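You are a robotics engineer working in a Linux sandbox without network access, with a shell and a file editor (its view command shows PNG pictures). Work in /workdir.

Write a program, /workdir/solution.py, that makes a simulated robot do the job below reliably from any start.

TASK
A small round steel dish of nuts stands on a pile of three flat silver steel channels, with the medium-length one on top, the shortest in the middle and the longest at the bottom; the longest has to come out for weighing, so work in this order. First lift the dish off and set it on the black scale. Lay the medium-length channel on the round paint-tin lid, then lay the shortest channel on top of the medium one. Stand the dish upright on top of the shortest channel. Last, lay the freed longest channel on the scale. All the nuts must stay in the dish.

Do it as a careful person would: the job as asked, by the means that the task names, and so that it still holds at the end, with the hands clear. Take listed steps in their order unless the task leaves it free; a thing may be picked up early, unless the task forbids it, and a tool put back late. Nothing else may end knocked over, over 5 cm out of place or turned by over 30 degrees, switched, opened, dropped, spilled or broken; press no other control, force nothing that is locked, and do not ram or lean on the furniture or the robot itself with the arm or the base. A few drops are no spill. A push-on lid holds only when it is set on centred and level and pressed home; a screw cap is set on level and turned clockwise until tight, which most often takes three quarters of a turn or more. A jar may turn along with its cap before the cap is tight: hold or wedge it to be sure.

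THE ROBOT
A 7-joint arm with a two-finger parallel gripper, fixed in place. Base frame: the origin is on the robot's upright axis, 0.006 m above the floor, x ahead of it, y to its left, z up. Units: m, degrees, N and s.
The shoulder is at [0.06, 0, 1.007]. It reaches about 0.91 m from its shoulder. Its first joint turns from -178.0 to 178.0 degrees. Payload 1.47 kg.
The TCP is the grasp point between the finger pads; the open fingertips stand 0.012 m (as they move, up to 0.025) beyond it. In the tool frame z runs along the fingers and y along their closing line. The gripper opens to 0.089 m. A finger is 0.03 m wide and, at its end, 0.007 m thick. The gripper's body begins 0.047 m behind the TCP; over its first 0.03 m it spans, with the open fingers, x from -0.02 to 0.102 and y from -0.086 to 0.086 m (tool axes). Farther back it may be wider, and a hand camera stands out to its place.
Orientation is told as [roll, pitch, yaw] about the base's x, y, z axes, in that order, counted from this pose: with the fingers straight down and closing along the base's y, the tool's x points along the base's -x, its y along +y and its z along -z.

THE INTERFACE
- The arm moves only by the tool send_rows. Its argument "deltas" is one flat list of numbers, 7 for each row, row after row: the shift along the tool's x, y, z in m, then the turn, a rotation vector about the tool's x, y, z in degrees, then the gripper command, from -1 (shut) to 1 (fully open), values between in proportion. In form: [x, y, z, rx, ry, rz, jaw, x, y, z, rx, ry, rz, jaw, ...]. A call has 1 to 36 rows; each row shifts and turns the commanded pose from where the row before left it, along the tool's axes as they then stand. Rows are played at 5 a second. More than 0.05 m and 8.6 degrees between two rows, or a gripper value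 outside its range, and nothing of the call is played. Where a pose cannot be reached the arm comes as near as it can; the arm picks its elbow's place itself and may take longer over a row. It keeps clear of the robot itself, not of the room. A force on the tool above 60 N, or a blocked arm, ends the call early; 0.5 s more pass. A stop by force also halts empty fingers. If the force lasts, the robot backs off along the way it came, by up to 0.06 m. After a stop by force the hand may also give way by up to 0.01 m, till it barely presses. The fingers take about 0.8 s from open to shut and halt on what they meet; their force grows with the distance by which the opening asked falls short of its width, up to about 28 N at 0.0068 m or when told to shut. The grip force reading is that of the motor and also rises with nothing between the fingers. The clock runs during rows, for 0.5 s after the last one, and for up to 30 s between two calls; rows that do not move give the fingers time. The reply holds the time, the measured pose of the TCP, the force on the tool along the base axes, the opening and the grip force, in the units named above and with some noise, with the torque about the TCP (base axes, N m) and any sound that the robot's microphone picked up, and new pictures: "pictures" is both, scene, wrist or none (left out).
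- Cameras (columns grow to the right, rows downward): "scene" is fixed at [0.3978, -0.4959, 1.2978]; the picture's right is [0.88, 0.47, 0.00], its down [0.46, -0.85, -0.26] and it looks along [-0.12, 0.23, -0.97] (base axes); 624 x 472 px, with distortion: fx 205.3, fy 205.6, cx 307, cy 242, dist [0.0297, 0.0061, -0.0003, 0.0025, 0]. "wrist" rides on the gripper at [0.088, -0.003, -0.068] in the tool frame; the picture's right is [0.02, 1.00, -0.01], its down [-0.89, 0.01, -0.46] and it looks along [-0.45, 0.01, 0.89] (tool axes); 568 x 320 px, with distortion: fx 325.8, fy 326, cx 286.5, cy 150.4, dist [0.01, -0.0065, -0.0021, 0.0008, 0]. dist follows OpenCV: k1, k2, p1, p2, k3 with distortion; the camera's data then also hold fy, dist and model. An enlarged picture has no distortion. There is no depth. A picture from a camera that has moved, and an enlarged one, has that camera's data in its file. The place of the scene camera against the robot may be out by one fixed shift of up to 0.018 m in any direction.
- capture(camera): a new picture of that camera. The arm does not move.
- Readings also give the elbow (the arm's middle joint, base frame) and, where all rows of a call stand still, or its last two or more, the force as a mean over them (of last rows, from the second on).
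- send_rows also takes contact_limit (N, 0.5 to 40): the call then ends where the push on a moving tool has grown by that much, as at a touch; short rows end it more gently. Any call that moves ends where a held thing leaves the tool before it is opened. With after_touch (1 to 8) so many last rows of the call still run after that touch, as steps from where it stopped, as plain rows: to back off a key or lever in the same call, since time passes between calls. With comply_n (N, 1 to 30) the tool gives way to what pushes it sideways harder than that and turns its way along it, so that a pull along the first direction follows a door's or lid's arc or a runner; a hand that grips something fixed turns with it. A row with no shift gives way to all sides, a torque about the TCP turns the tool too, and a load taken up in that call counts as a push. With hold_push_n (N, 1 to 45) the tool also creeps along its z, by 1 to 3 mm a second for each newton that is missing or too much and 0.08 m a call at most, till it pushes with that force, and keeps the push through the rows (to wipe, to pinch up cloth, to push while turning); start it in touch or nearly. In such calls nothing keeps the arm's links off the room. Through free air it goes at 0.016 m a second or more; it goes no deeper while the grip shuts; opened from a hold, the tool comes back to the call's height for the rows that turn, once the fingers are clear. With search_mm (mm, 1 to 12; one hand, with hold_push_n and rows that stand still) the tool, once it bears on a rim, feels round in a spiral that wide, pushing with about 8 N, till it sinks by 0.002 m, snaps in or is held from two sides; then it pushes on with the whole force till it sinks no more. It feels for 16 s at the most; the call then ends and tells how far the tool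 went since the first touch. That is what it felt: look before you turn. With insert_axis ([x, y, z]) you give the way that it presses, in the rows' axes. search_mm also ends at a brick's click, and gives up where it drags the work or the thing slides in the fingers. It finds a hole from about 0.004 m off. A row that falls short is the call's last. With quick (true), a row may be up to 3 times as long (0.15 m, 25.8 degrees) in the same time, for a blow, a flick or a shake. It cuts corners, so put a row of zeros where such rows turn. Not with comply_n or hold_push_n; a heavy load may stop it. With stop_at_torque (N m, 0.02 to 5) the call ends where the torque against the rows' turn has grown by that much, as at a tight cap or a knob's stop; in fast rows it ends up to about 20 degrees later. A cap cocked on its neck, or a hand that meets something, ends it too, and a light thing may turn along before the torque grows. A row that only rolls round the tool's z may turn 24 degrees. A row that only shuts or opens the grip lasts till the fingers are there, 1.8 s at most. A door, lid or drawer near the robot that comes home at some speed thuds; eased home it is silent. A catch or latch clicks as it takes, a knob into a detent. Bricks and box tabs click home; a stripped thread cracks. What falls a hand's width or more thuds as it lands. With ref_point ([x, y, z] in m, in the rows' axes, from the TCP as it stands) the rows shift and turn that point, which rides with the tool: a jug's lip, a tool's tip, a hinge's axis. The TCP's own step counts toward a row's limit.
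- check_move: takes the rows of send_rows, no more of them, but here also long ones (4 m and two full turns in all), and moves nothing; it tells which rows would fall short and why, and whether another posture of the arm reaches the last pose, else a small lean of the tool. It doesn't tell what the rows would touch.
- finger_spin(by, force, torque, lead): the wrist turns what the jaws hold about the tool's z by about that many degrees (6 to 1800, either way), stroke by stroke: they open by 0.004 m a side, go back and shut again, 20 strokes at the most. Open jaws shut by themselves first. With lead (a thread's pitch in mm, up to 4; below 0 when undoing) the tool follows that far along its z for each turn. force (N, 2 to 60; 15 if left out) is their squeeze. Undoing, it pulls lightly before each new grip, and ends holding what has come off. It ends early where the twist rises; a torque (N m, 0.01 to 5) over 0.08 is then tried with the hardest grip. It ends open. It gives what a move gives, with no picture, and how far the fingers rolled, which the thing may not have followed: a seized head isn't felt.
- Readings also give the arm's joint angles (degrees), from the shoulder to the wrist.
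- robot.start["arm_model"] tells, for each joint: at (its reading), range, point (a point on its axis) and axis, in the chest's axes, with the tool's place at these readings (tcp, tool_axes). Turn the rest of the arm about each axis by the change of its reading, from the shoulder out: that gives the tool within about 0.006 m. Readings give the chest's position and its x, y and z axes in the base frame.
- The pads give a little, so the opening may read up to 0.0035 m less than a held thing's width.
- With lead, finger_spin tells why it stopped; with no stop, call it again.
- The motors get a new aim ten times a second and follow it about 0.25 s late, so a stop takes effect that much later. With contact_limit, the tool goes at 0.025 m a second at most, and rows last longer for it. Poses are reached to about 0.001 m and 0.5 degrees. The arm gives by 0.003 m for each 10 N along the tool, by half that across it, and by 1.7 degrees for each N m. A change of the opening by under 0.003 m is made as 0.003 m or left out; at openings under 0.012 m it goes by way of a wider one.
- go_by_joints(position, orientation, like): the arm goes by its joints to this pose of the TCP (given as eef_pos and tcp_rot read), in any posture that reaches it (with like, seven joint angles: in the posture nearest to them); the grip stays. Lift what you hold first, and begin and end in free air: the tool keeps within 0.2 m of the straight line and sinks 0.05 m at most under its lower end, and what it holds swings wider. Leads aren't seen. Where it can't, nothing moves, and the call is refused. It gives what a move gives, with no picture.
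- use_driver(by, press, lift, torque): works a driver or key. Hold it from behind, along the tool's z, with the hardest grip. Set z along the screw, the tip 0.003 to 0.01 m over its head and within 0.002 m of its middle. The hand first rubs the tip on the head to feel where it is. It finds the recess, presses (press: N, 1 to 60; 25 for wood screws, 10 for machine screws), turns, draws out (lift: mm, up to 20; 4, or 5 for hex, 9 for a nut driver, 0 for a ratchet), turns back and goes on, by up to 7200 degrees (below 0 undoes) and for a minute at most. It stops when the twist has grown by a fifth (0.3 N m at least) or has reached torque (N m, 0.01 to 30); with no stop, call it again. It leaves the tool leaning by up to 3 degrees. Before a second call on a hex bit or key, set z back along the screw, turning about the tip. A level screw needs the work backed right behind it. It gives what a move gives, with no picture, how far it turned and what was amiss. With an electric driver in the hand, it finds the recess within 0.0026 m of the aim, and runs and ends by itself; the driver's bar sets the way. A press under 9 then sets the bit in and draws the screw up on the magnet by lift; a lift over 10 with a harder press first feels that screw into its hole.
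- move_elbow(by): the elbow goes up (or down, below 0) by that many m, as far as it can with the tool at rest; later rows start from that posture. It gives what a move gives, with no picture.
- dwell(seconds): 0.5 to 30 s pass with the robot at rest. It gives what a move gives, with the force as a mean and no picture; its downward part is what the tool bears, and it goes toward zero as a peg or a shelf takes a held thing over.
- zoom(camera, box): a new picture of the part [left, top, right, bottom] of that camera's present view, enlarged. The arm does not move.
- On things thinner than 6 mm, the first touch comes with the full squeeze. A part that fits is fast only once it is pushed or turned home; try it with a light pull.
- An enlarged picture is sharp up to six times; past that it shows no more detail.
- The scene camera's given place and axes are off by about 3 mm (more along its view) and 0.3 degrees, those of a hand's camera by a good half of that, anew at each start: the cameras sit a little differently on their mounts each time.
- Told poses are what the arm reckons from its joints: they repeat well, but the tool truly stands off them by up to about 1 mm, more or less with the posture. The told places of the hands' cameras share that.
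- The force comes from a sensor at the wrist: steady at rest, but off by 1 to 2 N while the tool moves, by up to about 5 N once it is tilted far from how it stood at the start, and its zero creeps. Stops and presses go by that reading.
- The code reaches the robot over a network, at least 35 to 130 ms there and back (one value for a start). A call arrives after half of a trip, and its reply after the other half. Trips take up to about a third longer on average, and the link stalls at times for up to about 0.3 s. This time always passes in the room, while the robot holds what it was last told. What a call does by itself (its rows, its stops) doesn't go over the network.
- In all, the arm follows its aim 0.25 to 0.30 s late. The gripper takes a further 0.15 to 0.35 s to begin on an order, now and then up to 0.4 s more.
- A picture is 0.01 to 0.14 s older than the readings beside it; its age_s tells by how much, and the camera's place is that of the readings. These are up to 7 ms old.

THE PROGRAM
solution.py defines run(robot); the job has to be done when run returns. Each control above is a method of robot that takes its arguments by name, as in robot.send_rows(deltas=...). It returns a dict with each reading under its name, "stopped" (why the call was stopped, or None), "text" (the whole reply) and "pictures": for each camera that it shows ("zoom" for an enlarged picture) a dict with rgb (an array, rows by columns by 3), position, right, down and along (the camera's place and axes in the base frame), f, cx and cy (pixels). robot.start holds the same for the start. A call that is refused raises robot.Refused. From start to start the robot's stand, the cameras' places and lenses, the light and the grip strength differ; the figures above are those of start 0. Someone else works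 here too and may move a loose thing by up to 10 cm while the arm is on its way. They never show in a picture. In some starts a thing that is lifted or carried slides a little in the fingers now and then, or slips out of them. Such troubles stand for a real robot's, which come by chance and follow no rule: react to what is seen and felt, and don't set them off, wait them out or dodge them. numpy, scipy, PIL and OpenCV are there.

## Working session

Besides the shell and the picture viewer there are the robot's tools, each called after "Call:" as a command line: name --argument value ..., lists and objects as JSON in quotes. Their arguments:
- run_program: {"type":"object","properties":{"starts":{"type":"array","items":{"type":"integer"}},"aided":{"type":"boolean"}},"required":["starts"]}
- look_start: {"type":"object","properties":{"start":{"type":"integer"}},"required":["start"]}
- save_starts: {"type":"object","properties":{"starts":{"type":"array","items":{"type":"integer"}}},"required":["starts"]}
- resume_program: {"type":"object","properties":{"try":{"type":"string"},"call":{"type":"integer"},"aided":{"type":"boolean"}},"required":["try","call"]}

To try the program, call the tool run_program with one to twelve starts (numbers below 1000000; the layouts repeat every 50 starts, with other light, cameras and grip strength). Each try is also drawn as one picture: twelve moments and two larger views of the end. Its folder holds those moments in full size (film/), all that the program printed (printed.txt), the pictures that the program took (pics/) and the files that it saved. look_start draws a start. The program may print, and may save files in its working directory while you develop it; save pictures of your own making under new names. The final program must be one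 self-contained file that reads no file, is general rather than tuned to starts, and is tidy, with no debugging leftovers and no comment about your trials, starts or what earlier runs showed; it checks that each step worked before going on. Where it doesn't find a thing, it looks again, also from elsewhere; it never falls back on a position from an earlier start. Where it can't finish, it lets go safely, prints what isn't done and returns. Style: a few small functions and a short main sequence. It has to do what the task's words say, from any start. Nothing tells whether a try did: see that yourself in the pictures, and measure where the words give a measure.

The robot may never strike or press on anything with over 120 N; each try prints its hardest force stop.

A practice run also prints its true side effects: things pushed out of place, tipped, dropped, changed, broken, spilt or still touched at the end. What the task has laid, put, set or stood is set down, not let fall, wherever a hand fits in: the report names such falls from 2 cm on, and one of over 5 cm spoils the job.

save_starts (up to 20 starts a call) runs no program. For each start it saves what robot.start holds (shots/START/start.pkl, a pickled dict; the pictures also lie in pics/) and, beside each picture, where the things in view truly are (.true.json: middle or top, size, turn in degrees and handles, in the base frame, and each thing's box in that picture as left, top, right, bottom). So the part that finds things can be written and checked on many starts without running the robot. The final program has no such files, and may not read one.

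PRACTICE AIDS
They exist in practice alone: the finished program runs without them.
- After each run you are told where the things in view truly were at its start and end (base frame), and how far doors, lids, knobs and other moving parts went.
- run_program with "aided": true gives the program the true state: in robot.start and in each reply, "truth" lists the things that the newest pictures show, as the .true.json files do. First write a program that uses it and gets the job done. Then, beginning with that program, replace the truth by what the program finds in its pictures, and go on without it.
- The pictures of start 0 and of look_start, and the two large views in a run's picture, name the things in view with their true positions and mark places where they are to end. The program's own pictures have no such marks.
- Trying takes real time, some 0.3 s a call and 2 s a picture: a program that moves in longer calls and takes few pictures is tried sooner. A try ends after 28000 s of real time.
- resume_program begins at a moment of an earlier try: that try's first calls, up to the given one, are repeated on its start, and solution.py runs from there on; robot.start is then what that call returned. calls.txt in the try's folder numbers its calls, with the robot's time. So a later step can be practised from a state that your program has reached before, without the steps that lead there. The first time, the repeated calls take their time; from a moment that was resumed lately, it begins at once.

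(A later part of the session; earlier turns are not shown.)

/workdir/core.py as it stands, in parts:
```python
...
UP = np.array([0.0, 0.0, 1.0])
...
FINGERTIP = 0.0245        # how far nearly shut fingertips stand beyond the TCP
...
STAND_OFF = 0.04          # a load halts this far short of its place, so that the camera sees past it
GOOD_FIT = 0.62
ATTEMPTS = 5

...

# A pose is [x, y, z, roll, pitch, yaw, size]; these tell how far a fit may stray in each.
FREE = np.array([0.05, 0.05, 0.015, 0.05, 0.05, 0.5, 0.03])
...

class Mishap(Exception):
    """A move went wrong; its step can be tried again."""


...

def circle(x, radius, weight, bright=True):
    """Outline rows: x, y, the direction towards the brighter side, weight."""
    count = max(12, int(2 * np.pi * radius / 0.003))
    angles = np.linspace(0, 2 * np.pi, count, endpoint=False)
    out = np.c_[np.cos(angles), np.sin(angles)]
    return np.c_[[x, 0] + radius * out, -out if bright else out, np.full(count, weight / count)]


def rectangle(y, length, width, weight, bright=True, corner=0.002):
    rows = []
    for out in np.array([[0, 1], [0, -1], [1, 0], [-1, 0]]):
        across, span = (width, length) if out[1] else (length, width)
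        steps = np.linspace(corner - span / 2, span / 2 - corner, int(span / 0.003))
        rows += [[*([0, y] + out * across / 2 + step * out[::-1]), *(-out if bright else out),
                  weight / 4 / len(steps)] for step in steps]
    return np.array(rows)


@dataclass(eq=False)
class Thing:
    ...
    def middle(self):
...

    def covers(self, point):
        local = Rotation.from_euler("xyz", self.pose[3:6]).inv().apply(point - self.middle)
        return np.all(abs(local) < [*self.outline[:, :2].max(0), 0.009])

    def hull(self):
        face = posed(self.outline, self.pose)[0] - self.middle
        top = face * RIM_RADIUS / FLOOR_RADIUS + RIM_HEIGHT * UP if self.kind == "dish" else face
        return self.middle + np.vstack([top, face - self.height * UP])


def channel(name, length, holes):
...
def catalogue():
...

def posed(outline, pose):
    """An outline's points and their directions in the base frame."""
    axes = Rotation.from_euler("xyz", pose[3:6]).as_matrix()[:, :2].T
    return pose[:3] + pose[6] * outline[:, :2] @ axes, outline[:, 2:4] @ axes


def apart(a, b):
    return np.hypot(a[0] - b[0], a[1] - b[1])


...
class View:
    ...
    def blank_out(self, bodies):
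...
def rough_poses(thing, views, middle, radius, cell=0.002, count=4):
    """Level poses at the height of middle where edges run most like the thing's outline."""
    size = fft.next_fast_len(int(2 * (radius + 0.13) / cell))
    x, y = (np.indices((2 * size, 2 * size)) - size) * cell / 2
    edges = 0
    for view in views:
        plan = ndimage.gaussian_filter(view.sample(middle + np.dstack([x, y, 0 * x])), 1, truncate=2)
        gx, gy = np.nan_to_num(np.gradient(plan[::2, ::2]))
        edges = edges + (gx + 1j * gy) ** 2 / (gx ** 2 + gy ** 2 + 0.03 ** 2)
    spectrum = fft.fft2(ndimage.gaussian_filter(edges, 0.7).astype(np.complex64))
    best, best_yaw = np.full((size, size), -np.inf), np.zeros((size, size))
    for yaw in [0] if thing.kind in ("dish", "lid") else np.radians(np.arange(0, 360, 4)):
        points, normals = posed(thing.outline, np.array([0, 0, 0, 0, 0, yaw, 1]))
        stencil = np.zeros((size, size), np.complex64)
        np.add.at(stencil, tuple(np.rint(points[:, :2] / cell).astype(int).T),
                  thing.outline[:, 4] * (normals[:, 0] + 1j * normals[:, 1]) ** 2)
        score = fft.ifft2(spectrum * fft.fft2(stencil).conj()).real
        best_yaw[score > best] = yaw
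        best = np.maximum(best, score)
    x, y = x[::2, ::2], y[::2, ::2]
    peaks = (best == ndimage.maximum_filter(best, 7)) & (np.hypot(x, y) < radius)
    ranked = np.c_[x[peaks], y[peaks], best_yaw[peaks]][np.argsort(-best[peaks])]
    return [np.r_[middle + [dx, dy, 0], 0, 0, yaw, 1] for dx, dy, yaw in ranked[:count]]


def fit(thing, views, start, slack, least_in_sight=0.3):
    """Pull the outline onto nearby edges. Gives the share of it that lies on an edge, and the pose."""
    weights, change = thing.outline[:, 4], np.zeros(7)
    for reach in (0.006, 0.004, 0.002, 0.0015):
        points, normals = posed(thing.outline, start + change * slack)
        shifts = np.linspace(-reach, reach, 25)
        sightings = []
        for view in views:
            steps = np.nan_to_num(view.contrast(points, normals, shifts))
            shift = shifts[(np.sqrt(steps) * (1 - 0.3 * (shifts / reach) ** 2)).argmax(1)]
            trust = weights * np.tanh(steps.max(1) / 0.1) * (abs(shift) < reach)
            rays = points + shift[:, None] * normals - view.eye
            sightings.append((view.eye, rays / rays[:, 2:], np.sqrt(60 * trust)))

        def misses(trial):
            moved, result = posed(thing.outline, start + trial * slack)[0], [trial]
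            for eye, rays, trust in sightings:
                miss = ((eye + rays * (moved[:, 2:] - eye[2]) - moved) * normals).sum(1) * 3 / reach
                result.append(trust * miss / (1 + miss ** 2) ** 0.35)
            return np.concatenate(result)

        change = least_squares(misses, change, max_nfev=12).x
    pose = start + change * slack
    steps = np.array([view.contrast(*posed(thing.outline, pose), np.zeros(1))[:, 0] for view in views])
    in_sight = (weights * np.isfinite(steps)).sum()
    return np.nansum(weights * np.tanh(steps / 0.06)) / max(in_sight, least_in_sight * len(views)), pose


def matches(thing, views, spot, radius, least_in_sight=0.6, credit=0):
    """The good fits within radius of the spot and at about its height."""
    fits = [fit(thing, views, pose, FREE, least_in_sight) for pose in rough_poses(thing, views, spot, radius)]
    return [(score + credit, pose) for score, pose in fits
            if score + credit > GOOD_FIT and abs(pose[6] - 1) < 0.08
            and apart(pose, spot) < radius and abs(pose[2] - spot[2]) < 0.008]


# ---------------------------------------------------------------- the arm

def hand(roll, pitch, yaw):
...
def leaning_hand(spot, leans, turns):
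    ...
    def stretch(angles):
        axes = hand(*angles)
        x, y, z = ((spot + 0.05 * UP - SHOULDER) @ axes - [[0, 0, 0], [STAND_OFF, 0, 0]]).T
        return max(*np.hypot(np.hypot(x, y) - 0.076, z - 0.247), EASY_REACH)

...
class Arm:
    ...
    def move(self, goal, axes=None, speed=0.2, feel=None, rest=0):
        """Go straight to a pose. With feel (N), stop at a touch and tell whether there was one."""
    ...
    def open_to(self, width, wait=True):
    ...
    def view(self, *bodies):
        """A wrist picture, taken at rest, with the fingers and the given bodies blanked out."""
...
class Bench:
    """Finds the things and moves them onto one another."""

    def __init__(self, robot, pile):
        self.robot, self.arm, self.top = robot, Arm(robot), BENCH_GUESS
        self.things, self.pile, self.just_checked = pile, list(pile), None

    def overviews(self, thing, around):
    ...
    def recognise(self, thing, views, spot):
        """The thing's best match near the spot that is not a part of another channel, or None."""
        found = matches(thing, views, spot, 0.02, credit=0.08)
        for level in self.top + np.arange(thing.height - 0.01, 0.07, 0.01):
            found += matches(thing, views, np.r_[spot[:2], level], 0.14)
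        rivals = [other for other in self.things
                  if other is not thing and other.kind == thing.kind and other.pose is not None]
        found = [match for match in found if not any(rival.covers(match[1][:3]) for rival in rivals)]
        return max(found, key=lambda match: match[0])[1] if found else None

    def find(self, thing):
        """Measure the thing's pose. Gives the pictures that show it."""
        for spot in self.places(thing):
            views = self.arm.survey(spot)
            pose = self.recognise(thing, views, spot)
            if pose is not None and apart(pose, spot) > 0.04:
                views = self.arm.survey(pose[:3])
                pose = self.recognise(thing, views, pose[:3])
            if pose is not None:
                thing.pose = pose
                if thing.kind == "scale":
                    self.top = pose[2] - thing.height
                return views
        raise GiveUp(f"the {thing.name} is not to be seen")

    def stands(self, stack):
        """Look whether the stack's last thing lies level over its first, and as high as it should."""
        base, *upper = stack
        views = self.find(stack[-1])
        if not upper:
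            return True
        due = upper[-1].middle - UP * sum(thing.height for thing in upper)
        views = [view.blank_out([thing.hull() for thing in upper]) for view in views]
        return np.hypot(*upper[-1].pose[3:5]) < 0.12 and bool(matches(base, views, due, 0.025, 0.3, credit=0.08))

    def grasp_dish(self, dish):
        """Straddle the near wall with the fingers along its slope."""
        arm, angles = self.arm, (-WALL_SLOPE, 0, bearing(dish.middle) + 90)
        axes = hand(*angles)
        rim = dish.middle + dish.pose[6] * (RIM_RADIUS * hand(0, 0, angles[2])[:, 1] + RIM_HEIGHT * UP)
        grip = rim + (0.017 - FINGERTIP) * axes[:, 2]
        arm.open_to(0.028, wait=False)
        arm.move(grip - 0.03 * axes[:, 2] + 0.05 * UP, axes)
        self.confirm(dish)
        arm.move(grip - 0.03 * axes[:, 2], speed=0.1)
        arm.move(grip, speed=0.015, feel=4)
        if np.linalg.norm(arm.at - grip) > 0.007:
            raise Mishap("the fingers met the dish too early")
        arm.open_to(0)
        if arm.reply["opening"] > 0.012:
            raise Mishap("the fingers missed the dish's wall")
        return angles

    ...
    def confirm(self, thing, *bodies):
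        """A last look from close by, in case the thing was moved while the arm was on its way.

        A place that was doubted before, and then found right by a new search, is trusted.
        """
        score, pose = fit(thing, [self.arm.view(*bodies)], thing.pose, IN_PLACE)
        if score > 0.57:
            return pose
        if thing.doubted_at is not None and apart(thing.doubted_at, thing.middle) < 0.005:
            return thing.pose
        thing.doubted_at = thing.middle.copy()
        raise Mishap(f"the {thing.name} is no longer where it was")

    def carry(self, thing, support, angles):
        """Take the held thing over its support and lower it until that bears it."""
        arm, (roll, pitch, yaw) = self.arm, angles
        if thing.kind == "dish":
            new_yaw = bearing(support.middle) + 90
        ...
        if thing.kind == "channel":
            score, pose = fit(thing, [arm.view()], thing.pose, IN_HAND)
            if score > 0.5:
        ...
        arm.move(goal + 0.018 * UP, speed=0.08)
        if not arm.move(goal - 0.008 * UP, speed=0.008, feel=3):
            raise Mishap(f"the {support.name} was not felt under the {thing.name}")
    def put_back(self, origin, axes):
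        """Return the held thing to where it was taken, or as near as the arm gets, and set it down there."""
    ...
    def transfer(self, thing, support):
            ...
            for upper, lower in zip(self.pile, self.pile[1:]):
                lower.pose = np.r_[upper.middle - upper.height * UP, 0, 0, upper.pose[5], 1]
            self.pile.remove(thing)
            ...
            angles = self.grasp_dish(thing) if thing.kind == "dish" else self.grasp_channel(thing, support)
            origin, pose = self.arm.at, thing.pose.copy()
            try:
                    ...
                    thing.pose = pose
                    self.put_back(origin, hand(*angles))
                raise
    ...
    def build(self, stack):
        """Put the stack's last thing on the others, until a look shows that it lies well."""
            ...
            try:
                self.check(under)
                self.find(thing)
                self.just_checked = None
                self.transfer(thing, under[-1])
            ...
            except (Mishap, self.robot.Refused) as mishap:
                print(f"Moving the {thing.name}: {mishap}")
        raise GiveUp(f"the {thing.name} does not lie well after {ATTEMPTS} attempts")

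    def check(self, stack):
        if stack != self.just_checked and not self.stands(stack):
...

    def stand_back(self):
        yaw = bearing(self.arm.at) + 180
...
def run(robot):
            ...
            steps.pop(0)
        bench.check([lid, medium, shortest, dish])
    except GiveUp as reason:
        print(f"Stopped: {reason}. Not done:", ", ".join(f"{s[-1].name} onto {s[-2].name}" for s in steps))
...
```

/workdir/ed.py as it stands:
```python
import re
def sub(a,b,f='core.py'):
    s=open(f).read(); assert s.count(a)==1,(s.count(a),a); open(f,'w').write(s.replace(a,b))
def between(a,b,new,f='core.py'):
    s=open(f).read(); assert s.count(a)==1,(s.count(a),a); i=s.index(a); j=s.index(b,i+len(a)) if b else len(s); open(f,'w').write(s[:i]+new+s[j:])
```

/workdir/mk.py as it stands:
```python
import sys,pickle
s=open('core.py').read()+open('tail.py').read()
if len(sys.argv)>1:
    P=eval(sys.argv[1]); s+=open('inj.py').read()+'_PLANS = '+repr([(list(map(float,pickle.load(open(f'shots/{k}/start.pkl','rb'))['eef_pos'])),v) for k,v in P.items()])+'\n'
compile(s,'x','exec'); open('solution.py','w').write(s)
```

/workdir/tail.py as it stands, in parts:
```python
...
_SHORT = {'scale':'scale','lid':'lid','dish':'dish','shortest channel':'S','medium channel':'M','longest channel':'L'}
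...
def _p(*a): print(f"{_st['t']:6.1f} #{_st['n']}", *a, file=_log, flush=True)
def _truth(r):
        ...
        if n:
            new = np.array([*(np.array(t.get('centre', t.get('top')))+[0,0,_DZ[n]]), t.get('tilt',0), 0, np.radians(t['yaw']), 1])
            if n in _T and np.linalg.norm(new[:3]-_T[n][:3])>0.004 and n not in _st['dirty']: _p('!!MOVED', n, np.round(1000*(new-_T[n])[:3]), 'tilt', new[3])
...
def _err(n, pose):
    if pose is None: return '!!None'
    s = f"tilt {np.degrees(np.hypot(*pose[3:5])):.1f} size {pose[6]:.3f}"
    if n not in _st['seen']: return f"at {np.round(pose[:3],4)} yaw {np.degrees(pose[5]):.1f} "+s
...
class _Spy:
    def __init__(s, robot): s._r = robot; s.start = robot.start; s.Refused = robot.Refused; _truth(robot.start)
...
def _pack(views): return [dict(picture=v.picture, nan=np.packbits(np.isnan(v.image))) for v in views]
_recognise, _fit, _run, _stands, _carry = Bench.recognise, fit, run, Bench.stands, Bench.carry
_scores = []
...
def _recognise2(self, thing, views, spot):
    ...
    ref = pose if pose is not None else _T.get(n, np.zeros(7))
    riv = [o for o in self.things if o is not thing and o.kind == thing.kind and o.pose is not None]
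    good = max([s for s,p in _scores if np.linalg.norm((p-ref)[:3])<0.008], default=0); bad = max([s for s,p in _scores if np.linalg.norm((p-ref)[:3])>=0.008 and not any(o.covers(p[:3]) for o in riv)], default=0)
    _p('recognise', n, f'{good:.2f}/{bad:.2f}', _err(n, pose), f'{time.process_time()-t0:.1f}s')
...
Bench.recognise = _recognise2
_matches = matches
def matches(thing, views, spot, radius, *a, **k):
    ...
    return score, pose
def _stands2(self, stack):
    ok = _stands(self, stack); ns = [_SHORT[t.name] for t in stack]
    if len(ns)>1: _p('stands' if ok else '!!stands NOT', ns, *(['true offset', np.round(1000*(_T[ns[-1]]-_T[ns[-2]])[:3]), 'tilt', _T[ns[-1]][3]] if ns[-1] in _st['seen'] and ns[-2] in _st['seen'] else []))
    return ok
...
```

```bash
cd /workdir && sed -n 90,97p runs/014_start64/calls.txt | cut -c1-200; grep -h touch runs/014*/log.txt | awk '$NF<0.012' | cut -c1-80 | head -30 | paste - - ; python3 recm.py 1 2 014_start66:84.9,164.1 014_start64:192.1,249.1
```

```text
90 191.4 s send_rows
91 192.1 s send_rows
92 193.5 s send_rows
93 197.4 s send_rows
94 198.6 s send_rows
95 203.3 s send_rows
96 208.0 s send_rows
97 209.3 s send_rows
  42.9 #18 touch [0.5719, -0.2131, 0.8072] [-0.5, 0.4, 0.1] 0.006	 197.3 #93 touch [0.3439, -0.5939, 0.829] [-0.2, 0.2, 0.3] 0.006
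  42.2 #18 touch [0.587, -0.3256, 0.8095] [-0.1, 0.1, 0.1] 0.0055	 197.5 #93 touch [0.2672, -0.6169, 0.8375] [0.3, 0.1, -0.3] 0.0055
  43.8 #18 touch [0.6268, -0.2663, 0.8161] [-0.3, -0.1, 0.3] 0.0061	 212.7 #93 touch [0.2985, -0.6591, 0.8389] [-0.3, 0.4, 0.6] 0.0061
 271.0 #119 touch [0.2994, -0.6564, 0.8392] [-0.2, 0.3, 0.5] 0.0061	 320.5 #141 touch [0.3026, -0.654, 0.8389] [-0.3, 0.2, 0.7] 0.0061
 367.7 #162 touch [0.2892, -0.6688, 0.839] [-0.5, -0.1, 0.6] 0.0057	  43.6 #18 touch [0.6082, -0.3066, 0.8183] [-0.4, 0.5, 1.7] 0.0056
 203.1 #93 touch [0.2143, -0.6375, 0.8406] [-0.1, -0.3, 1.4] 0.0056	  42.0 #18 touch [0.6229, -0.2656, 0.8132] [-0.2, 0.1, 0.6] 0.0052
 208.0 #96 touch [0.6199, -0.2624, 0.8133] [0.4, 0.2, 0.6] 0.0055	 254.3 #117 touch [0.2875, -0.604, 0.8359] [0.2, 0.1, 0.5] 0.0055
  44.8 #18 touch [0.5725, -0.2135, 0.8108] [-0.3, 0.1, 1.4] 0.006	 211.8 #93 touch [0.295, -0.5813, 0.8336] [0.1, 0.1, 0.8] 0.006
  43.4 #18 touch [0.5903, -0.2154, 0.8205] [0.4, -0.2, 0.9] 0.0056	 260.8 #117 touch [0.3149, -0.5724, 0.8424] [0.2, 0.2, 0.6] 0.006
  41.8 #18 touch [0.6136, -0.2582, 0.8195] [0.0, 0.2, 0.7] 0.0056	 200.1 #93 touch [0.261, -0.6141, 0.8417] [0.5, 0.3, 0.9] 0.0056
 254.7 #119 touch [0.2609, -0.6094, 0.8433] [0.8, 0.0, 0.6] 0.0056	 303.3 #143 touch [0.263, -0.6061, 0.8419] [1.0, -0.1, 0.7] 0.006
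 350.7 #165 touch [0.2653, -0.6032, 0.8417] [0.9, 0.1, 0.5] 0.006	 400.7 #189 touch [0.2646, -0.5982, 0.8421] [0.8, 0.1, 0.3] 0.006
  41.0 #18 touch [0.6373, -0.2774, 0.8119] [-0.5, -0.1, 0.7] 0.0056	 193.1 #93 touch [0.387, -0.6223, 0.8352] [0.2, 0.0, 0.7] 0.0059
  43.3 #18 touch [0.5525, -0.352, 0.8013] [-0.3, -0.4, 1.1] 0.0055	 202.8 #93 touch [0.1951, -0.6772, 0.825] [-0.4, -0.4, 0.9] 0.0061
```

View /workdir/m.png

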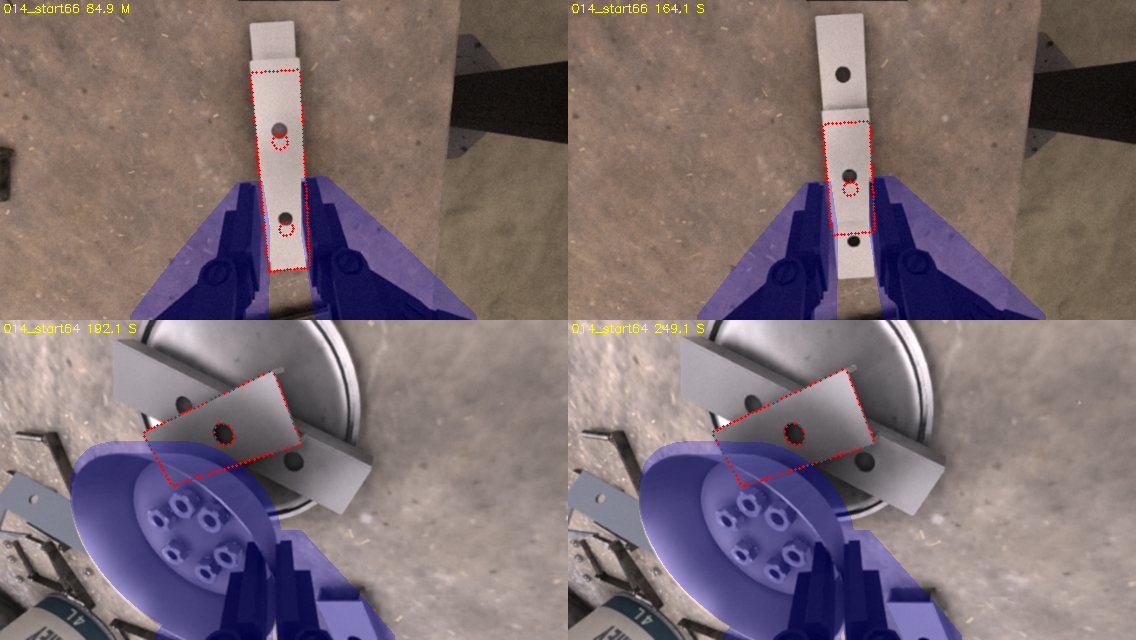

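```bash
cd /workdir && cat > solution.py <<'E'
import numpy as np
from scipy.spatial.transform import Rotation as R
def run(robot):
    r=robot.start; A=R.from_euler('xyz',r['tcp_rot'],degrees=True).as_matrix()@np.diag([-1.,1,-1])
    def go(dz,**k): return robot.send_rows(deltas=[*(np.array([0,0,dz])@A),0,0,0,-1],**k)
    print([robot.send_rows(deltas=[0,0,0,0,0,0,-1])['wrist_force'][2] for _ in range(6)],[robot.dwell(seconds=0.5)['wrist_force'][2] for _ in range(6)])
    r=robot.dwell(seconds=0.5); print({k:v for k,v in r.items() if 'force' in k})
    go(-0.013)
    for i in range(9):
        r=go(-0.0015,pictures='both'); T=[(t['centre'][2],t['tilt']) for t in r['truth'] if t['name']=='nut dish' or t['name']=='punched channel' and t['size'][0]<0.1]
        d=robot.dwell(seconds=0.5); print(r['eef_pos'][2],r['wrist_force'][2],d.get('mean force',d['wrist_force'])[2],r['opening'],T)
E
```

```text
(no output)
```

Call:
resume_program --try "014_start64" --call 92 --aided true

```text
start 64: the program ran to its end; ended at 222 s after 32 calls; force stops 0; side effects: nut dish is still touched; picture: runs/015_start64/film.png
truly, at the start (base frame, m): nut dish middle [0.484, -0.456, 0.823], turned -136.0 degrees; parts scale pan top [0.673, -0.291, 0.778], turned -123.0 degrees; punched channel middle [0.484, -0.456, 0.8], turned -136.0 degrees; paint tin lid middle [0.303, -0.656, 0.767], turned -119.0 degrees; punched channel middle [0.484, -0.456, 0.784], turned -136.0 degrees; punched channel middle [0.484, -0.456, 0.768], turned -136.0 degrees; nut middle [0.463, -0.455, 0.815], turned -151.0 degrees; nut middle [0.475, -0.437, 0.815], turned -174.0 degrees; nut middle [0.469, -0.47, 0.815], turned 94.0 degrees; nut middle [0.496, -0.439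, 0.815], turned 163.0 degrees; nut middle [0.49, -0.476, 0.815], turned 117.0 degrees; nut middle [0.505, -0.459, 0.815], turned 140.0 degrees
truly, at the end (base frame, m): nut dish middle [0.306, -0.65, 0.816], turned -154.0 degrees; parts scale pan top [0.673, -0.291, 0.778], turned -123.0 degrees; punched channel middle [0.302, -0.651, 0.778], turned -92.0 degrees; paint tin lid middle [0.303, -0.656, 0.766], turned -119.0 degrees; punched channel middle [0.303, -0.652, 0.794], turned -47.0 degrees; punched channel middle [0.483, -0.455, 0.768], turned -136.0 degrees; nut middle [0.302, -0.63, 0.808], turned 168.0 degrees; nut middle [0.285, -0.643, 0.808], turned -169.0 degrees; nut middle [0.323, -0.638, 0.809], turned 145.0 degrees; nut middle [0.286, -0.659, 0.809], turned 76.0 degrees; nut middle [0.324, -0.66, 0.809], turned 122.0 degrees; nut middle [0.304, -0.671, 0.809], turned 99.0 degrees; wide bolt strap middle [0.474, -0.835, 0.766], turned -158.0 degrees; painted bracket middle [0.495, -0.807, 0.787], turned 92.0 degrees; narrow bolt strap middle [0.537, -0.883, 0.765], turned -174.0 degrees; nut middle [0.611, -0.815, 0.763], turned -64.0 degrees
truly, parts that move: parts scale tare button slides from 0 (shut) to 2 (open) mm: -0 at the start, -0 to -0 on the way, -0 at the end
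[-0.6, -0.4, -0.6, -0.5, -0.6, -0.6] [-0.5, -0.6, -0.7, -0.5, -0.6, -0.6]
{'wrist_force': [0.3, 0.0, -0.6], 'mean force': [0.26, -0.13, -0.57], 'grip_force': 21.4}
0.8459 -0.7 -0.7 0.0055 [(0.825, 0), (0.794, 2)]
0.8447 -0.6 -0.68 0.0055 [(0.824, 0), (0.794, 2)]
0.8429 -0.7 -0.64 0.0055 [(0.822, 0), (0.794, 2)]
0.8414 -0.7 -0.62 0.0055 [(0.821, 0), (0.794, 2)]
0.84 -0.8 -0.72 0.0055 [(0.819, 0), (0.794, 2)]
0.8389 -0.8 -0.47 0.0055 [(0.818, 0), (0.794, 2)]
0.8381 0.5 0.35 0.0055 [(0.818, 0), (0.794, 2)]
0.8361 1.2 1.19 0.0055 [(0.816, 1), (0.794, 1)]
0.8353 2.6 2.58 0.0055 [(0.816, 2), (0.794, 2)]
```

```bash
cd /workdir && cp core.py core_v2.py && cat > e3.py <<'E'
from ed import *
between('# A pose is [x','class Mishap','''# A pose is [x, y, z, roll, pitch, yaw, size, hollow], where hollow is the depth of an upturned
# channel's web. These tell how far a fit may stray in each.
FREE = np.array([0.05, 0.05, 0.015, 0.05, 0.05, 0.5, 0.03, 0])
AT_HEIGHT = np.array([0.05, 0.05, 0.0005, 0.02, 0.02, 0.5, 0.03, 0])
IN_PLACE = np.array([0.01, 0.01, 0.001, 0.005, 0.005, 0.05, 0.003, 0])
IN_HAND = np.array([0.005, 0.005, 0.008, 0.03, 0.05, 0.02, 0.003, 0])

# How else a channel lies after a fall: with either leg up on something, or upturned.
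FALLEN = np.array([[0, 0, 0, 0.49, 0, 0, 0, 0], [0, 0, 0, -0.49, 0, 0, 0, 0], [0, 0, 0.0135, 0, 0, 0, 0, 0.0135]])


''')
between('def circle(','@dataclass','''def circle(x, radius, weight, bright=True):
    """Outline rows: x, y, the direction towards the brighter side, weight, and 1 unless it is a long side."""
    count = max(12, int(2 * np.pi * radius / 0.003))
    angles = np.linspace(0, 2 * np.pi, count, endpoint=False)
    out = np.c_[np.cos(angles), np.sin(angles)]
    return np.c_[[x, 0] + radius * out, -out if bright else out, np.tile([weight / count, 1], (count, 1))]


def rectangle(y, length, width, weight, bright=True, corner=0.002):
    rows = []
    for out in np.array([[0, 1], [0, -1], [1, 0], [-1, 0]]):
        across, span = (width, length) if out[1] else (length, width)
        steps = np.linspace(corner - span / 2, span / 2 - corner, int(span / 0.003))
        rows += [[*([0, y] + out * across / 2 + step * out[::-1]), *(-out if bright else out),
                  weight / 4 / len(steps), abs(out[0])] for step in steps]
    return np.array(rows)


''')
between('    def covers(self','    def hull','''    def covers(self, pose):
        """Whether a face at that pose would be a part of this thing's."""
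        hollow = self.pose[7] / 2
        local = (pose[:3] - self.middle + hollow * UP) @ frame(self.pose)
        return abs(pose[3]) < 0.25 and np.all(abs(local) < [*self.outline[:, :2].max(0), 0.009 + hollow])

''')
between('def posed(','def apart(','''def level_pose(middle, yaw):
    return np.r_[middle, 0, 0, yaw, 1, 0]


def frame(pose):
    return Rotation.from_euler("xyz", pose[3:6]).as_matrix()


def posed(outline, pose):
    """An outline's points and their directions in the base frame."""
    axes = frame(pose).T
    return pose[:3] + np.c_[pose[6] * outline[:, :2], -pose[7] * outline[:, 5]] @ axes, outline[:, 2:4] @ axes[:2]


''')
sub('np.array([0, 0, 0, 0, 0, yaw, 1])','level_pose(np.zeros(3), yaw)')
sub('np.r_[middle + [dx, dy, 0], 0, 0, yaw, 1]','level_pose(middle + [dx, dy, 0], yaw)')
sub('np.zeros(7)','np.zeros(len(start))')
sub('np.r_[upper.middle - upper.height * UP, 0, 0, upper.pose[5], 1]','level_pose(upper.middle - upper.height * UP, upper.pose[5])')
between('def matches(','# ---------------------------------------------------------------- the arm','''def matches(thing, views, spot, radius, postures):
    """Scores and poses of the fits within radius of the spot and at about its height."""
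    for start in [pose + posture for pose in rough_poses(thing, views, spot, radius) for posture in postures]:
        score, pose = fit(thing, views, start, FREE, least_in_sight=0.6)
        if apart(pose, spot) < radius and abs(pose[2] - start[2]) < 0.008 and abs(pose[6] - 1) < 0.08:
            yield score, pose


''')
sub('''        self.things, self.pile, self.just_checked = pile, list(pile), None
''','''        self.things, self.pile, self.just_checked, self.upset = pile, list(pile), None, False
''')
between('        found = matches(thing, views, spot, 0.02','    def find(','''        postures = [0, *FALLEN] if self.upset and thing.kind == "channel" else [0]
        found = [(score + 0.08, pose) for score, pose in matches(thing, views, spot, 0.02, postures)]
        for level in self.top + np.arange(-0.005, 0.07, 0.01):
            found += matches(thing, views, np.r_[spot[:2], level], 0.14, postures)
        rivals = [other for other in self.things
                  if other is not thing and other.kind == thing.kind and other.pose is not None]
        found = [(score, pose) for score, pose in found if not any(rival.covers(pose) for rival in rivals)]
        return best([(GOOD_FIT, None), *found])[1]

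''')
sub('def matches(','''def best(fits):
    return max(fits, key=lambda result: result[0])


def refit(thing, view, slack):
    """The best fit in one picture, from a few millimetres around the thing's pose."""
    return best(fit(thing, [view], thing.pose + np.r_[x, y, np.zeros(6)], slack)
                for x in (0, -0.005, 0.005) for y in (0, -0.005, 0.005))


def matches(''')
sub('''    best, best_yaw = np.full''','''    top, top_yaw = np.full''')
sub('''        best_yaw[score > best] = yaw
        best = np.maximum(best, score)''','''        top_yaw[score > top] = yaw
        top = np.maximum(top, score)''')
sub('(best == ndimage.maximum_filter(best, 7))','(top == ndimage.maximum_filter(top, 7))')
sub('best_yaw[peaks]][np.argsort(-best[peaks])]','top_yaw[peaks]][np.argsort(-top[peaks])]')
sub('fit(thing, [self.arm.view(*bodies)], thing.pose, IN_PLACE)','refit(thing, self.arm.view(*bodies), IN_PLACE)')
sub('fit(thing, [arm.view()], thing.pose, IN_HAND)','refit(thing, arm.view(), IN_HAND)')
between('    def stands(self','    def grasp_dish','''    def stands(self, stack):
        """Look whether the stack's last thing lies level over its first, and as high as it should."""
        (base, *upper), last = stack, stack[-1]
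        views = self.find(last)
        if not upper:
            return True
        views = [view.blank_out([thing.hull() for thing in upper]) for view in views]
        beneath = rough_poses(base, views, np.r_[last.middle[:2], base.middle[2]], 0.025)
        gap = last.middle[2] - base.middle[2] - sum(thing.height for thing in upper)
        return (abs(gap) < 0.01 and np.hypot(*last.pose[3:5]) < LEVEL
                and any(fit(base, views, pose, AT_HEIGHT)[0] > 0.52 for pose in beneath))

''')
sub('GOOD_FIT = 0.62\n','LEVEL = 0.16              # the most tilt, in radians, that pictures show of a level thing\nGOOD_FIT = 0.62\n')
sub('goal - 0.008 * UP','goal - 0.014 * UP')
sub('''                print(f"Moving the {thing.name}: {mishap}")
''','''                print(f"Moving the {thing.name}: {mishap}")
            self.upset = True
''')
E
python3 e3.py && cat > t_fall.py <<'E'
import pickle,sys,time,numpy as np,core,recm
from core import *
from multiprocessing import Pool
def p8(p): return np.r_[p,0][:8]
def job(a):
    d,t,n=a
    r=[r for r in pickle.load(open(f'runs/{d}/rec.pkl','rb')) if abs(r['t']-t)<0.06 and r['what']=='recognise'][0]
    b=Bench.__new__(Bench); b.top=r['top']; b.upset=True; TH=dict(zip(recm.TH,catalogue())); b.things=[TH[k] for k in 'SML']
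    for k,p in r['rivals'].items(): TH[k].pose=p8(p)
    if n!=r['n'] and r['pose'] is not None: TH[r['n']].pose=p8(r['pose'])
    log=[]; ob=core.best
    def bb(f): f=list(f); log.extend(f); return ob(f)
    core.best=bb; t0=time.time(); b.recognise(TH[n],recm.views(r),r['spot']); core.best=ob
    T=r['T'][n]; o=f"{d[4:]} {t} {n} tilt{T[3]:.0f} {time.time()-t0:.0f}s:"; seen=[]
    for s,p in sorted([m for m in log if m[1] is not None],key=lambda m:-m[0]):
        k=(round(p[3]/0.49),p[7]>0)
        if k in seen: continue
        seen.append(k); o+=f" | {s:.2f} {np.round(1000*(p[:3]-T[:3])).astype(int)} r{np.degrees(p[3]):.0f}{' UP' if p[7] else ''}"
        if len(seen)>2: break
    return o
if __name__=='__main__':
    A=[('013_start54',t,'M') for t in (168.3,179.2,250.2)]+[('013_start54',168.3,'S')]+[('013_start55',t,'M') for t in (123.9,134.6,172.4,244.1)]+[('013_start57',206.6,'S'),('013_start57',122.4,'M'),('013_start57',157.4,'M'),('013_start57',167.8,'S')]
    for o in Pool(2).map(job,A,1): print(o)
E
OMP_NUM_THREADS=1 OPENBLAS_NUM_THREADS=1 python3 t_fall.py
```

```text
start54 168.3 M tilt180 7s: | 0.98 [ 2  2 -1] r-0 UP | 0.96 [  1   2 -14] r20 | 0.87 [  1   2 -15] r-22
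start54 179.2 M tilt180 7s: | 1.06 [ 1  1 -1] r0 UP | 0.99 [  2   1 -12] r21 | 0.98 [  1   2 -13] r-20
start54 250.2 M tilt180 7s: | 1.06 [ 2  1 -1] r0 UP | 0.99 [  2   1 -13] r21 | 0.93 [  2   2 -13] r-19
start54 168.3 S tilt28 6s: | 0.84 [4 0 0] r-27 | 0.83 [-23  75  -8] r1 UP | 0.80 [-23  75 -20] r21
start55 123.9 M tilt0 7s: | 0.99 [-58  24 -70] r20 | 0.98 [-58  24 -58] r-1 UP | 0.91 [-57  24 -73] r5
start55 134.6 M tilt0 7s: | 1.04 [-57  24 -57] r0 UP | 0.96 [-60  25 -63] r-20 | 0.91 [-55  24 -64] r21
start55 172.4 M tilt178 8s: | 0.77 [  7   0 -17] r-2 | 0.72 [ 5  0 -7] r-1 UP | 0.72 [  4   0 -12] r25
start55 244.1 M tilt178 9s: | 0.86 [ 3  0 -4] r4 UP | 0.82 [  6   1 -20] r-18 | 0.81 [  6   1 -17] r2
start57 206.6 S tilt28 8s: | 0.67 [-1 -1 -1] r28 | 0.62 [-4 -1  6] r1 | 0.61 [-3 -2  8] r7 UP
start57 122.4 M tilt11 9s: | 0.97 [4 0 2] r-15 | 0.97 [4 0 1] r-9 | 0.84 [4 0 7] r7 UP
start57 157.4 M tilt0 10s: | 0.94 [ 2 -1  1] r1 | 0.85 [ 1 -1 -2] r-17 | 0.80 [4 0 0] r22
start57 167.8 S tilt0 8s: | 0.97 [ 2  0 -1] r-0 | 0.86 [1 2 1] r20 | 0.83 [ 3 -1  2] r-20
```

```bash
cd /workdir && cat > e4.py <<'E'
from ed import *
sub('''        if apart(pose, spot) < radius and abs(pose[2] - start[2]) < 0.008 and abs(pose[6] - 1) < 0.08:
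''','''        rise, roll, _, _, growth = abs(pose - start)[2:7]
        if apart(pose, spot) < radius and rise < 0.008 and growth < 0.08 and (roll < 0.07 or start[3] == 0):
''')
between('        postures = [0, *FALLEN]','    def find(','''        as_left = np.r_[np.zeros(7), 0 if thing.pose is None else thing.pose[7]]
        found = [(score + 0.08, pose) for score, pose in matches(thing, views, spot, 0.02, [as_left])]
        postures = [0, *FALLEN] if self.upset and thing in self.channels else [0]
        for level in self.top + np.arange(0.003, 0.07, 0.01):
            found += matches(thing, views, np.r_[spot[:2], level], 0.14, postures)
        if thing in self.channels:
            others = [other for other in self.channels if other is not thing and other.pose is not None]
            found = [(score, pose) for score, pose in found
                     if pose[2] > self.top + 0.009 and not any(other.covers(pose) for other in others)]
        return best([(GOOD_FIT, None), *found])[1]

''')
sub('''    def __init__(self, robot, pile):''','''    def __init__(self, robot, scale, pile):''')
sub('''        self.things, self.pile, self.just_checked, self.upset = pile, list(pile), None, False
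''','''        self.scale, self.pile, self.channels = scale, pile, pile[1:]
        self.just_checked = None    # a stack that was seen to stand, with nothing touched since
        self.upset = False          # whether something may have fallen
''')
sub('''if thing.kind == "scale":
                    self.top''','''if thing is self.scale:
                    self.top''')
between('''        axes = hand(*angles)
        on_top''','''        arm.open_to(0)
        if abs''','''        up = frame(bar.pose)[:, 2] if np.hypot(*bar.pose[3:5]) > LEVEL else UP
        axes = Rotation.from_rotvec(np.cross(UP, up)).as_matrix() @ hand(*angles)
        on_top = bar.middle - axes @ [-0.007, 0, FINGERTIP] + 0.003 * up
        arm.open_to(0.027, wait=False)
        arm.move(on_top + 0.07 * up, axes)
        on_top += (self.confirm(bar)[:3] - bar.middle) / 2
        arm.move(on_top + 0.012 * up, speed=0.1)
        if not arm.move(on_top - 0.01 * up, speed=0.008, feel=3):
            raise Mishap(f"the {bar.name} was not felt where it was seen")
        felt = arm.at
        arm.move(felt + 0.003 * up)
        arm.open_to(0.058)
        arm.move(felt - (bar.height * bar.pose[6] - 0.0015) * up, speed=0.015, feel=4)
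        if (felt - arm.at) @ up < 0.009:
            raise Mishap(f"the fingers found no room beside the {bar.name}")
''')
sub('''            origin, pose = self.arm.at, thing.pose.copy()''','''            origin, axes, pose = self.arm.at, self.arm.axes, thing.pose.copy()''')
sub('self.put_back(origin, hand(*angles))','self.put_back(origin, axes)')
sub('''                self.check(under)
                self.find(thing)
''','''                if thing.kind == "dish" and len(under) > 1 and apart(thing.middle, under[-1].middle) < 0.08:
                    self.build([self.scale, thing])    # it hides the channel that it is meant for
                if under != self.just_checked and not self.stands(under):
                    self.build(under)
                self.find(thing)
''')
between('    def check(self, stack):','    def stand_back','')
sub('''        bench.check([lid, medium, shortest, dish])
''','''        if not bench.stands([lid, medium, shortest, dish]):
            print("Not done: the dish no longer stands well on the shortest channel.")
''')
f='tail.py'
sub("np.radians(t['yaw']), 1])","np.radians(t['yaw']), 1, 0])",f)
sub("np.zeros(7)","np.zeros(8)",f)
sub("[o for o in self.things if o is not thing and o.kind","[o for o in self.channels if o is not thing and o.kind",f)
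sub("o.covers(p[:3])","o.covers(p)",f)
sub('''size {pose[6]:.3f}"''','''size {pose[6]:.3f}" + (' UP' if pose[7] else '')''',f)
between("_matches = matches","def _stands2",'''_refit = refit
def fit(thing, views, start, slack, **k):
    score, pose = _fit(thing, views, start, slack, **k); n = _SHORT[thing.name]
    _scores.append((score, pose))
    if slack is AT_HEIGHT: _p('sighting' if len(views) == 1 else 'base', n, f'{score:.2f}', _err(n, pose).replace('!!',''))
    return score, pose
def refit(thing, view, slack):
    score, pose = _refit(thing, view, slack); n = _SHORT[thing.name]
    what = 'hand' if slack is IN_HAND else 'confirm'
    _p(what, n, f'{score:.2f}', _err(n, pose), 'shift', np.round(1000*(pose-thing.pose)[:3],1))
    _rec.append(dict(what=what, n=n, views=_pack([view]), start=thing.pose.copy(), T=dict(_T), seen=list(_st['seen']), pose=pose.copy(), t=_st['t']))
    return score, pose
''',f)
sub("'!!stands NOT', ns,","'!!stands NOT', ns, 'gap', round(1000*(stack[-1].middle[2]-stack[0].middle[2]-sum(t.height for t in stack[1:])),1),",f)
E
python3 e4.py && sed -i 's/b.things=/b.channels=/' t_fall.py && OMP_NUM_THREADS=1 OPENBLAS_NUM_THREADS=1 python3 t_fall.py; python3 st.py 014 | grep slid | paste -s;  python3 mk.py "{54:[('drop','M',1,0.02),('drop','L',1,0.02)],55:[('drop','M',1,0.10),('drop','S',1,0.16),('drop','L',1,0.12)],56:[('thing','L',1,0.05,0.05),('support','dish',2,0.0,0.05),('thing','dish',3,0.04,0.0),('drop','S',1,0.02)],57:[('aside','S',1,0.008),('thing','M',1,0.008,-0.008),('aside','dish',2,0.006)]}"
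```

```text
start54 168.3 M tilt180 7s: | 0.98 [ 2  2 -1] r-0 UP | 0.82 [ 2  2 -6] r1 | 0.54 [11 -5 18] r27
start54 179.2 M tilt180 8s: | 0.98 [ 1  1 -1] r0 UP | 0.63 [ 2  2 -1] r1 | 0.56 [ 65 -14  28] r-29
start54 250.2 M tilt180 7s: | 0.98 [ 2  1 -1] r0 UP | 0.74 [ 2  1 -6] r2 | 0.57 [ 69 -33  28] r-29
start54 168.3 S tilt28 6s: | 0.84 [4 0 0] r-27 | 0.83 [-23  75  -8] r1 UP | 0.64 [6 0 4] r-6
start55 123.9 M tilt0 7s: | 0.98 [-58  24 -58] r-1 UP | 0.85 [-59  24 -61] r-7 | 0.62 [ 35  26 -37] r-26
start55 134.6 M tilt0 6s: | 0.96 [-57  24 -57] r0 UP | 0.86 [-58  25 -59] r-4 | 0.53 [ 37  31 -56] r24
start55 172.4 M tilt178 7s: | 0.77 [  7   0 -18] r-2 | 0.72 [  4   0 -12] r25 | 0.69 [ 3  0 -2] r5 UP
start55 244.1 M tilt178 7s: | 0.81 [  6   1 -17] r2 | 0.75 [ 3  1 -2] r3 UP | 0.73 [  4   1 -11] r25
start57 206.6 S tilt28 6s: | 0.67 [-1 -1 -1] r28 | 0.62 [-4 -1  6] r1 | 0.57 [-2 -2  9] r7 UP
start57 122.4 M tilt11 7s: | 0.96 [4 0 1] r-9 | 0.87 [4 0 1] r-12 UP | 0.58 [  8   1 -10] r27
start57 157.4 M tilt0 7s: | 0.94 [ 2 -1  1] r1 | 0.69 [2 0 0] r-25 | 0.69 [ 2  0 11] r4 UP
start57 167.8 S tilt0 6s: | 0.97 [ 2  0 -1] r-0 | 0.70 [50 47 -2] r-2 UP | 0.67 [-44 -46 -15] r26
014_start63 slid M-6	014_start64 slid L-4	014_start66 slid S-8 L-7	014_start68 slid M-6
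```

Call:
run_program --starts '[54]' --aided true

```text
start 54: the program ran to its end; ended at 0 s after 0 calls; force stops 0; side effects: none; picture: runs/016_start54/film.png
truly, at the start (base frame, m): nut dish middle [0.435, -0.441, 0.815], turned -131.0 degrees; parts scale pan top [0.613, -0.255, 0.771], turned -111.0 degrees; punched channel middle [0.435, -0.441, 0.793], turned -131.0 degrees; paint tin lid middle [0.253, -0.674, 0.759], turned -157.0 degrees; punched channel middle [0.435, -0.441, 0.777], turned -131.0 degrees; punched channel middle [0.435, -0.441, 0.761], turned -131.0 degrees; nut middle [0.446, -0.423, 0.808], turned 168.0 degrees; nut middle [0.424, -0.423, 0.808], turned -169.0 degrees; parts scale tare button middle [0.496, -0.268, 0.772], slid to -0.0 (shut 0.0, open 0.002); nut middle [0.456, -0.443, 0.808], turned 145.0 degrees; nut middle [0.414, -0.442, 0.808], turned -146.0 degrees; nut middle [0.421, -0.457, 0.808], turned 99.0 degrees; nut middle [0.443, -0.46, 0.808], turned 122.0 degrees; parts scale middle [0.596, -0.249, 0.762], turned -111.0 degrees
truly, at the end (base frame, m): nut dish middle [0.435, -0.441, 0.815], turned -131.0 degrees; parts scale pan top [0.613, -0.255, 0.771], turned -111.0 degrees; punched channel middle [0.435, -0.441, 0.793], turned -131.0 degrees; paint tin lid middle [0.253, -0.674, 0.759], turned -157.0 degrees; punched channel middle [0.435, -0.441, 0.777], turned -131.0 degrees; punched channel middle [0.435, -0.441, 0.761], turned -131.0 degrees; nut middle [0.446, -0.423, 0.808], turned 168.0 degrees; nut middle [0.424, -0.423, 0.808], turned -169.0 degrees; parts scale tare button middle [0.496, -0.268, 0.772], slid to -0.0 (shut 0.0, open 0.002); nut middle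 [0.456, -0.443, 0.808], turned 145.0 degrees; nut middle [0.414, -0.442, 0.808], turned -146.0 degrees; nut middle [0.421, -0.457, 0.808], turned 99.0 degrees; nut middle [0.443, -0.46, 0.808], turned 122.0 degrees; parts scale middle [0.596, -0.249, 0.762], turned -111.0 degrees
truly, parts that move: parts scale tare button slides from 0 (shut) to 2 (open) mm: -0 at the start, -0 to -0 on the way, -0 at the end
CRASH   ~~~~^^^^^^^^^^^^^
  File "solution.py", line 567, in run
    bench = Bench(robot, pile=[dish, medium, shortest, longest])
TypeError: Bench.__init__() missing 1 required positional argument: 'scale'
```

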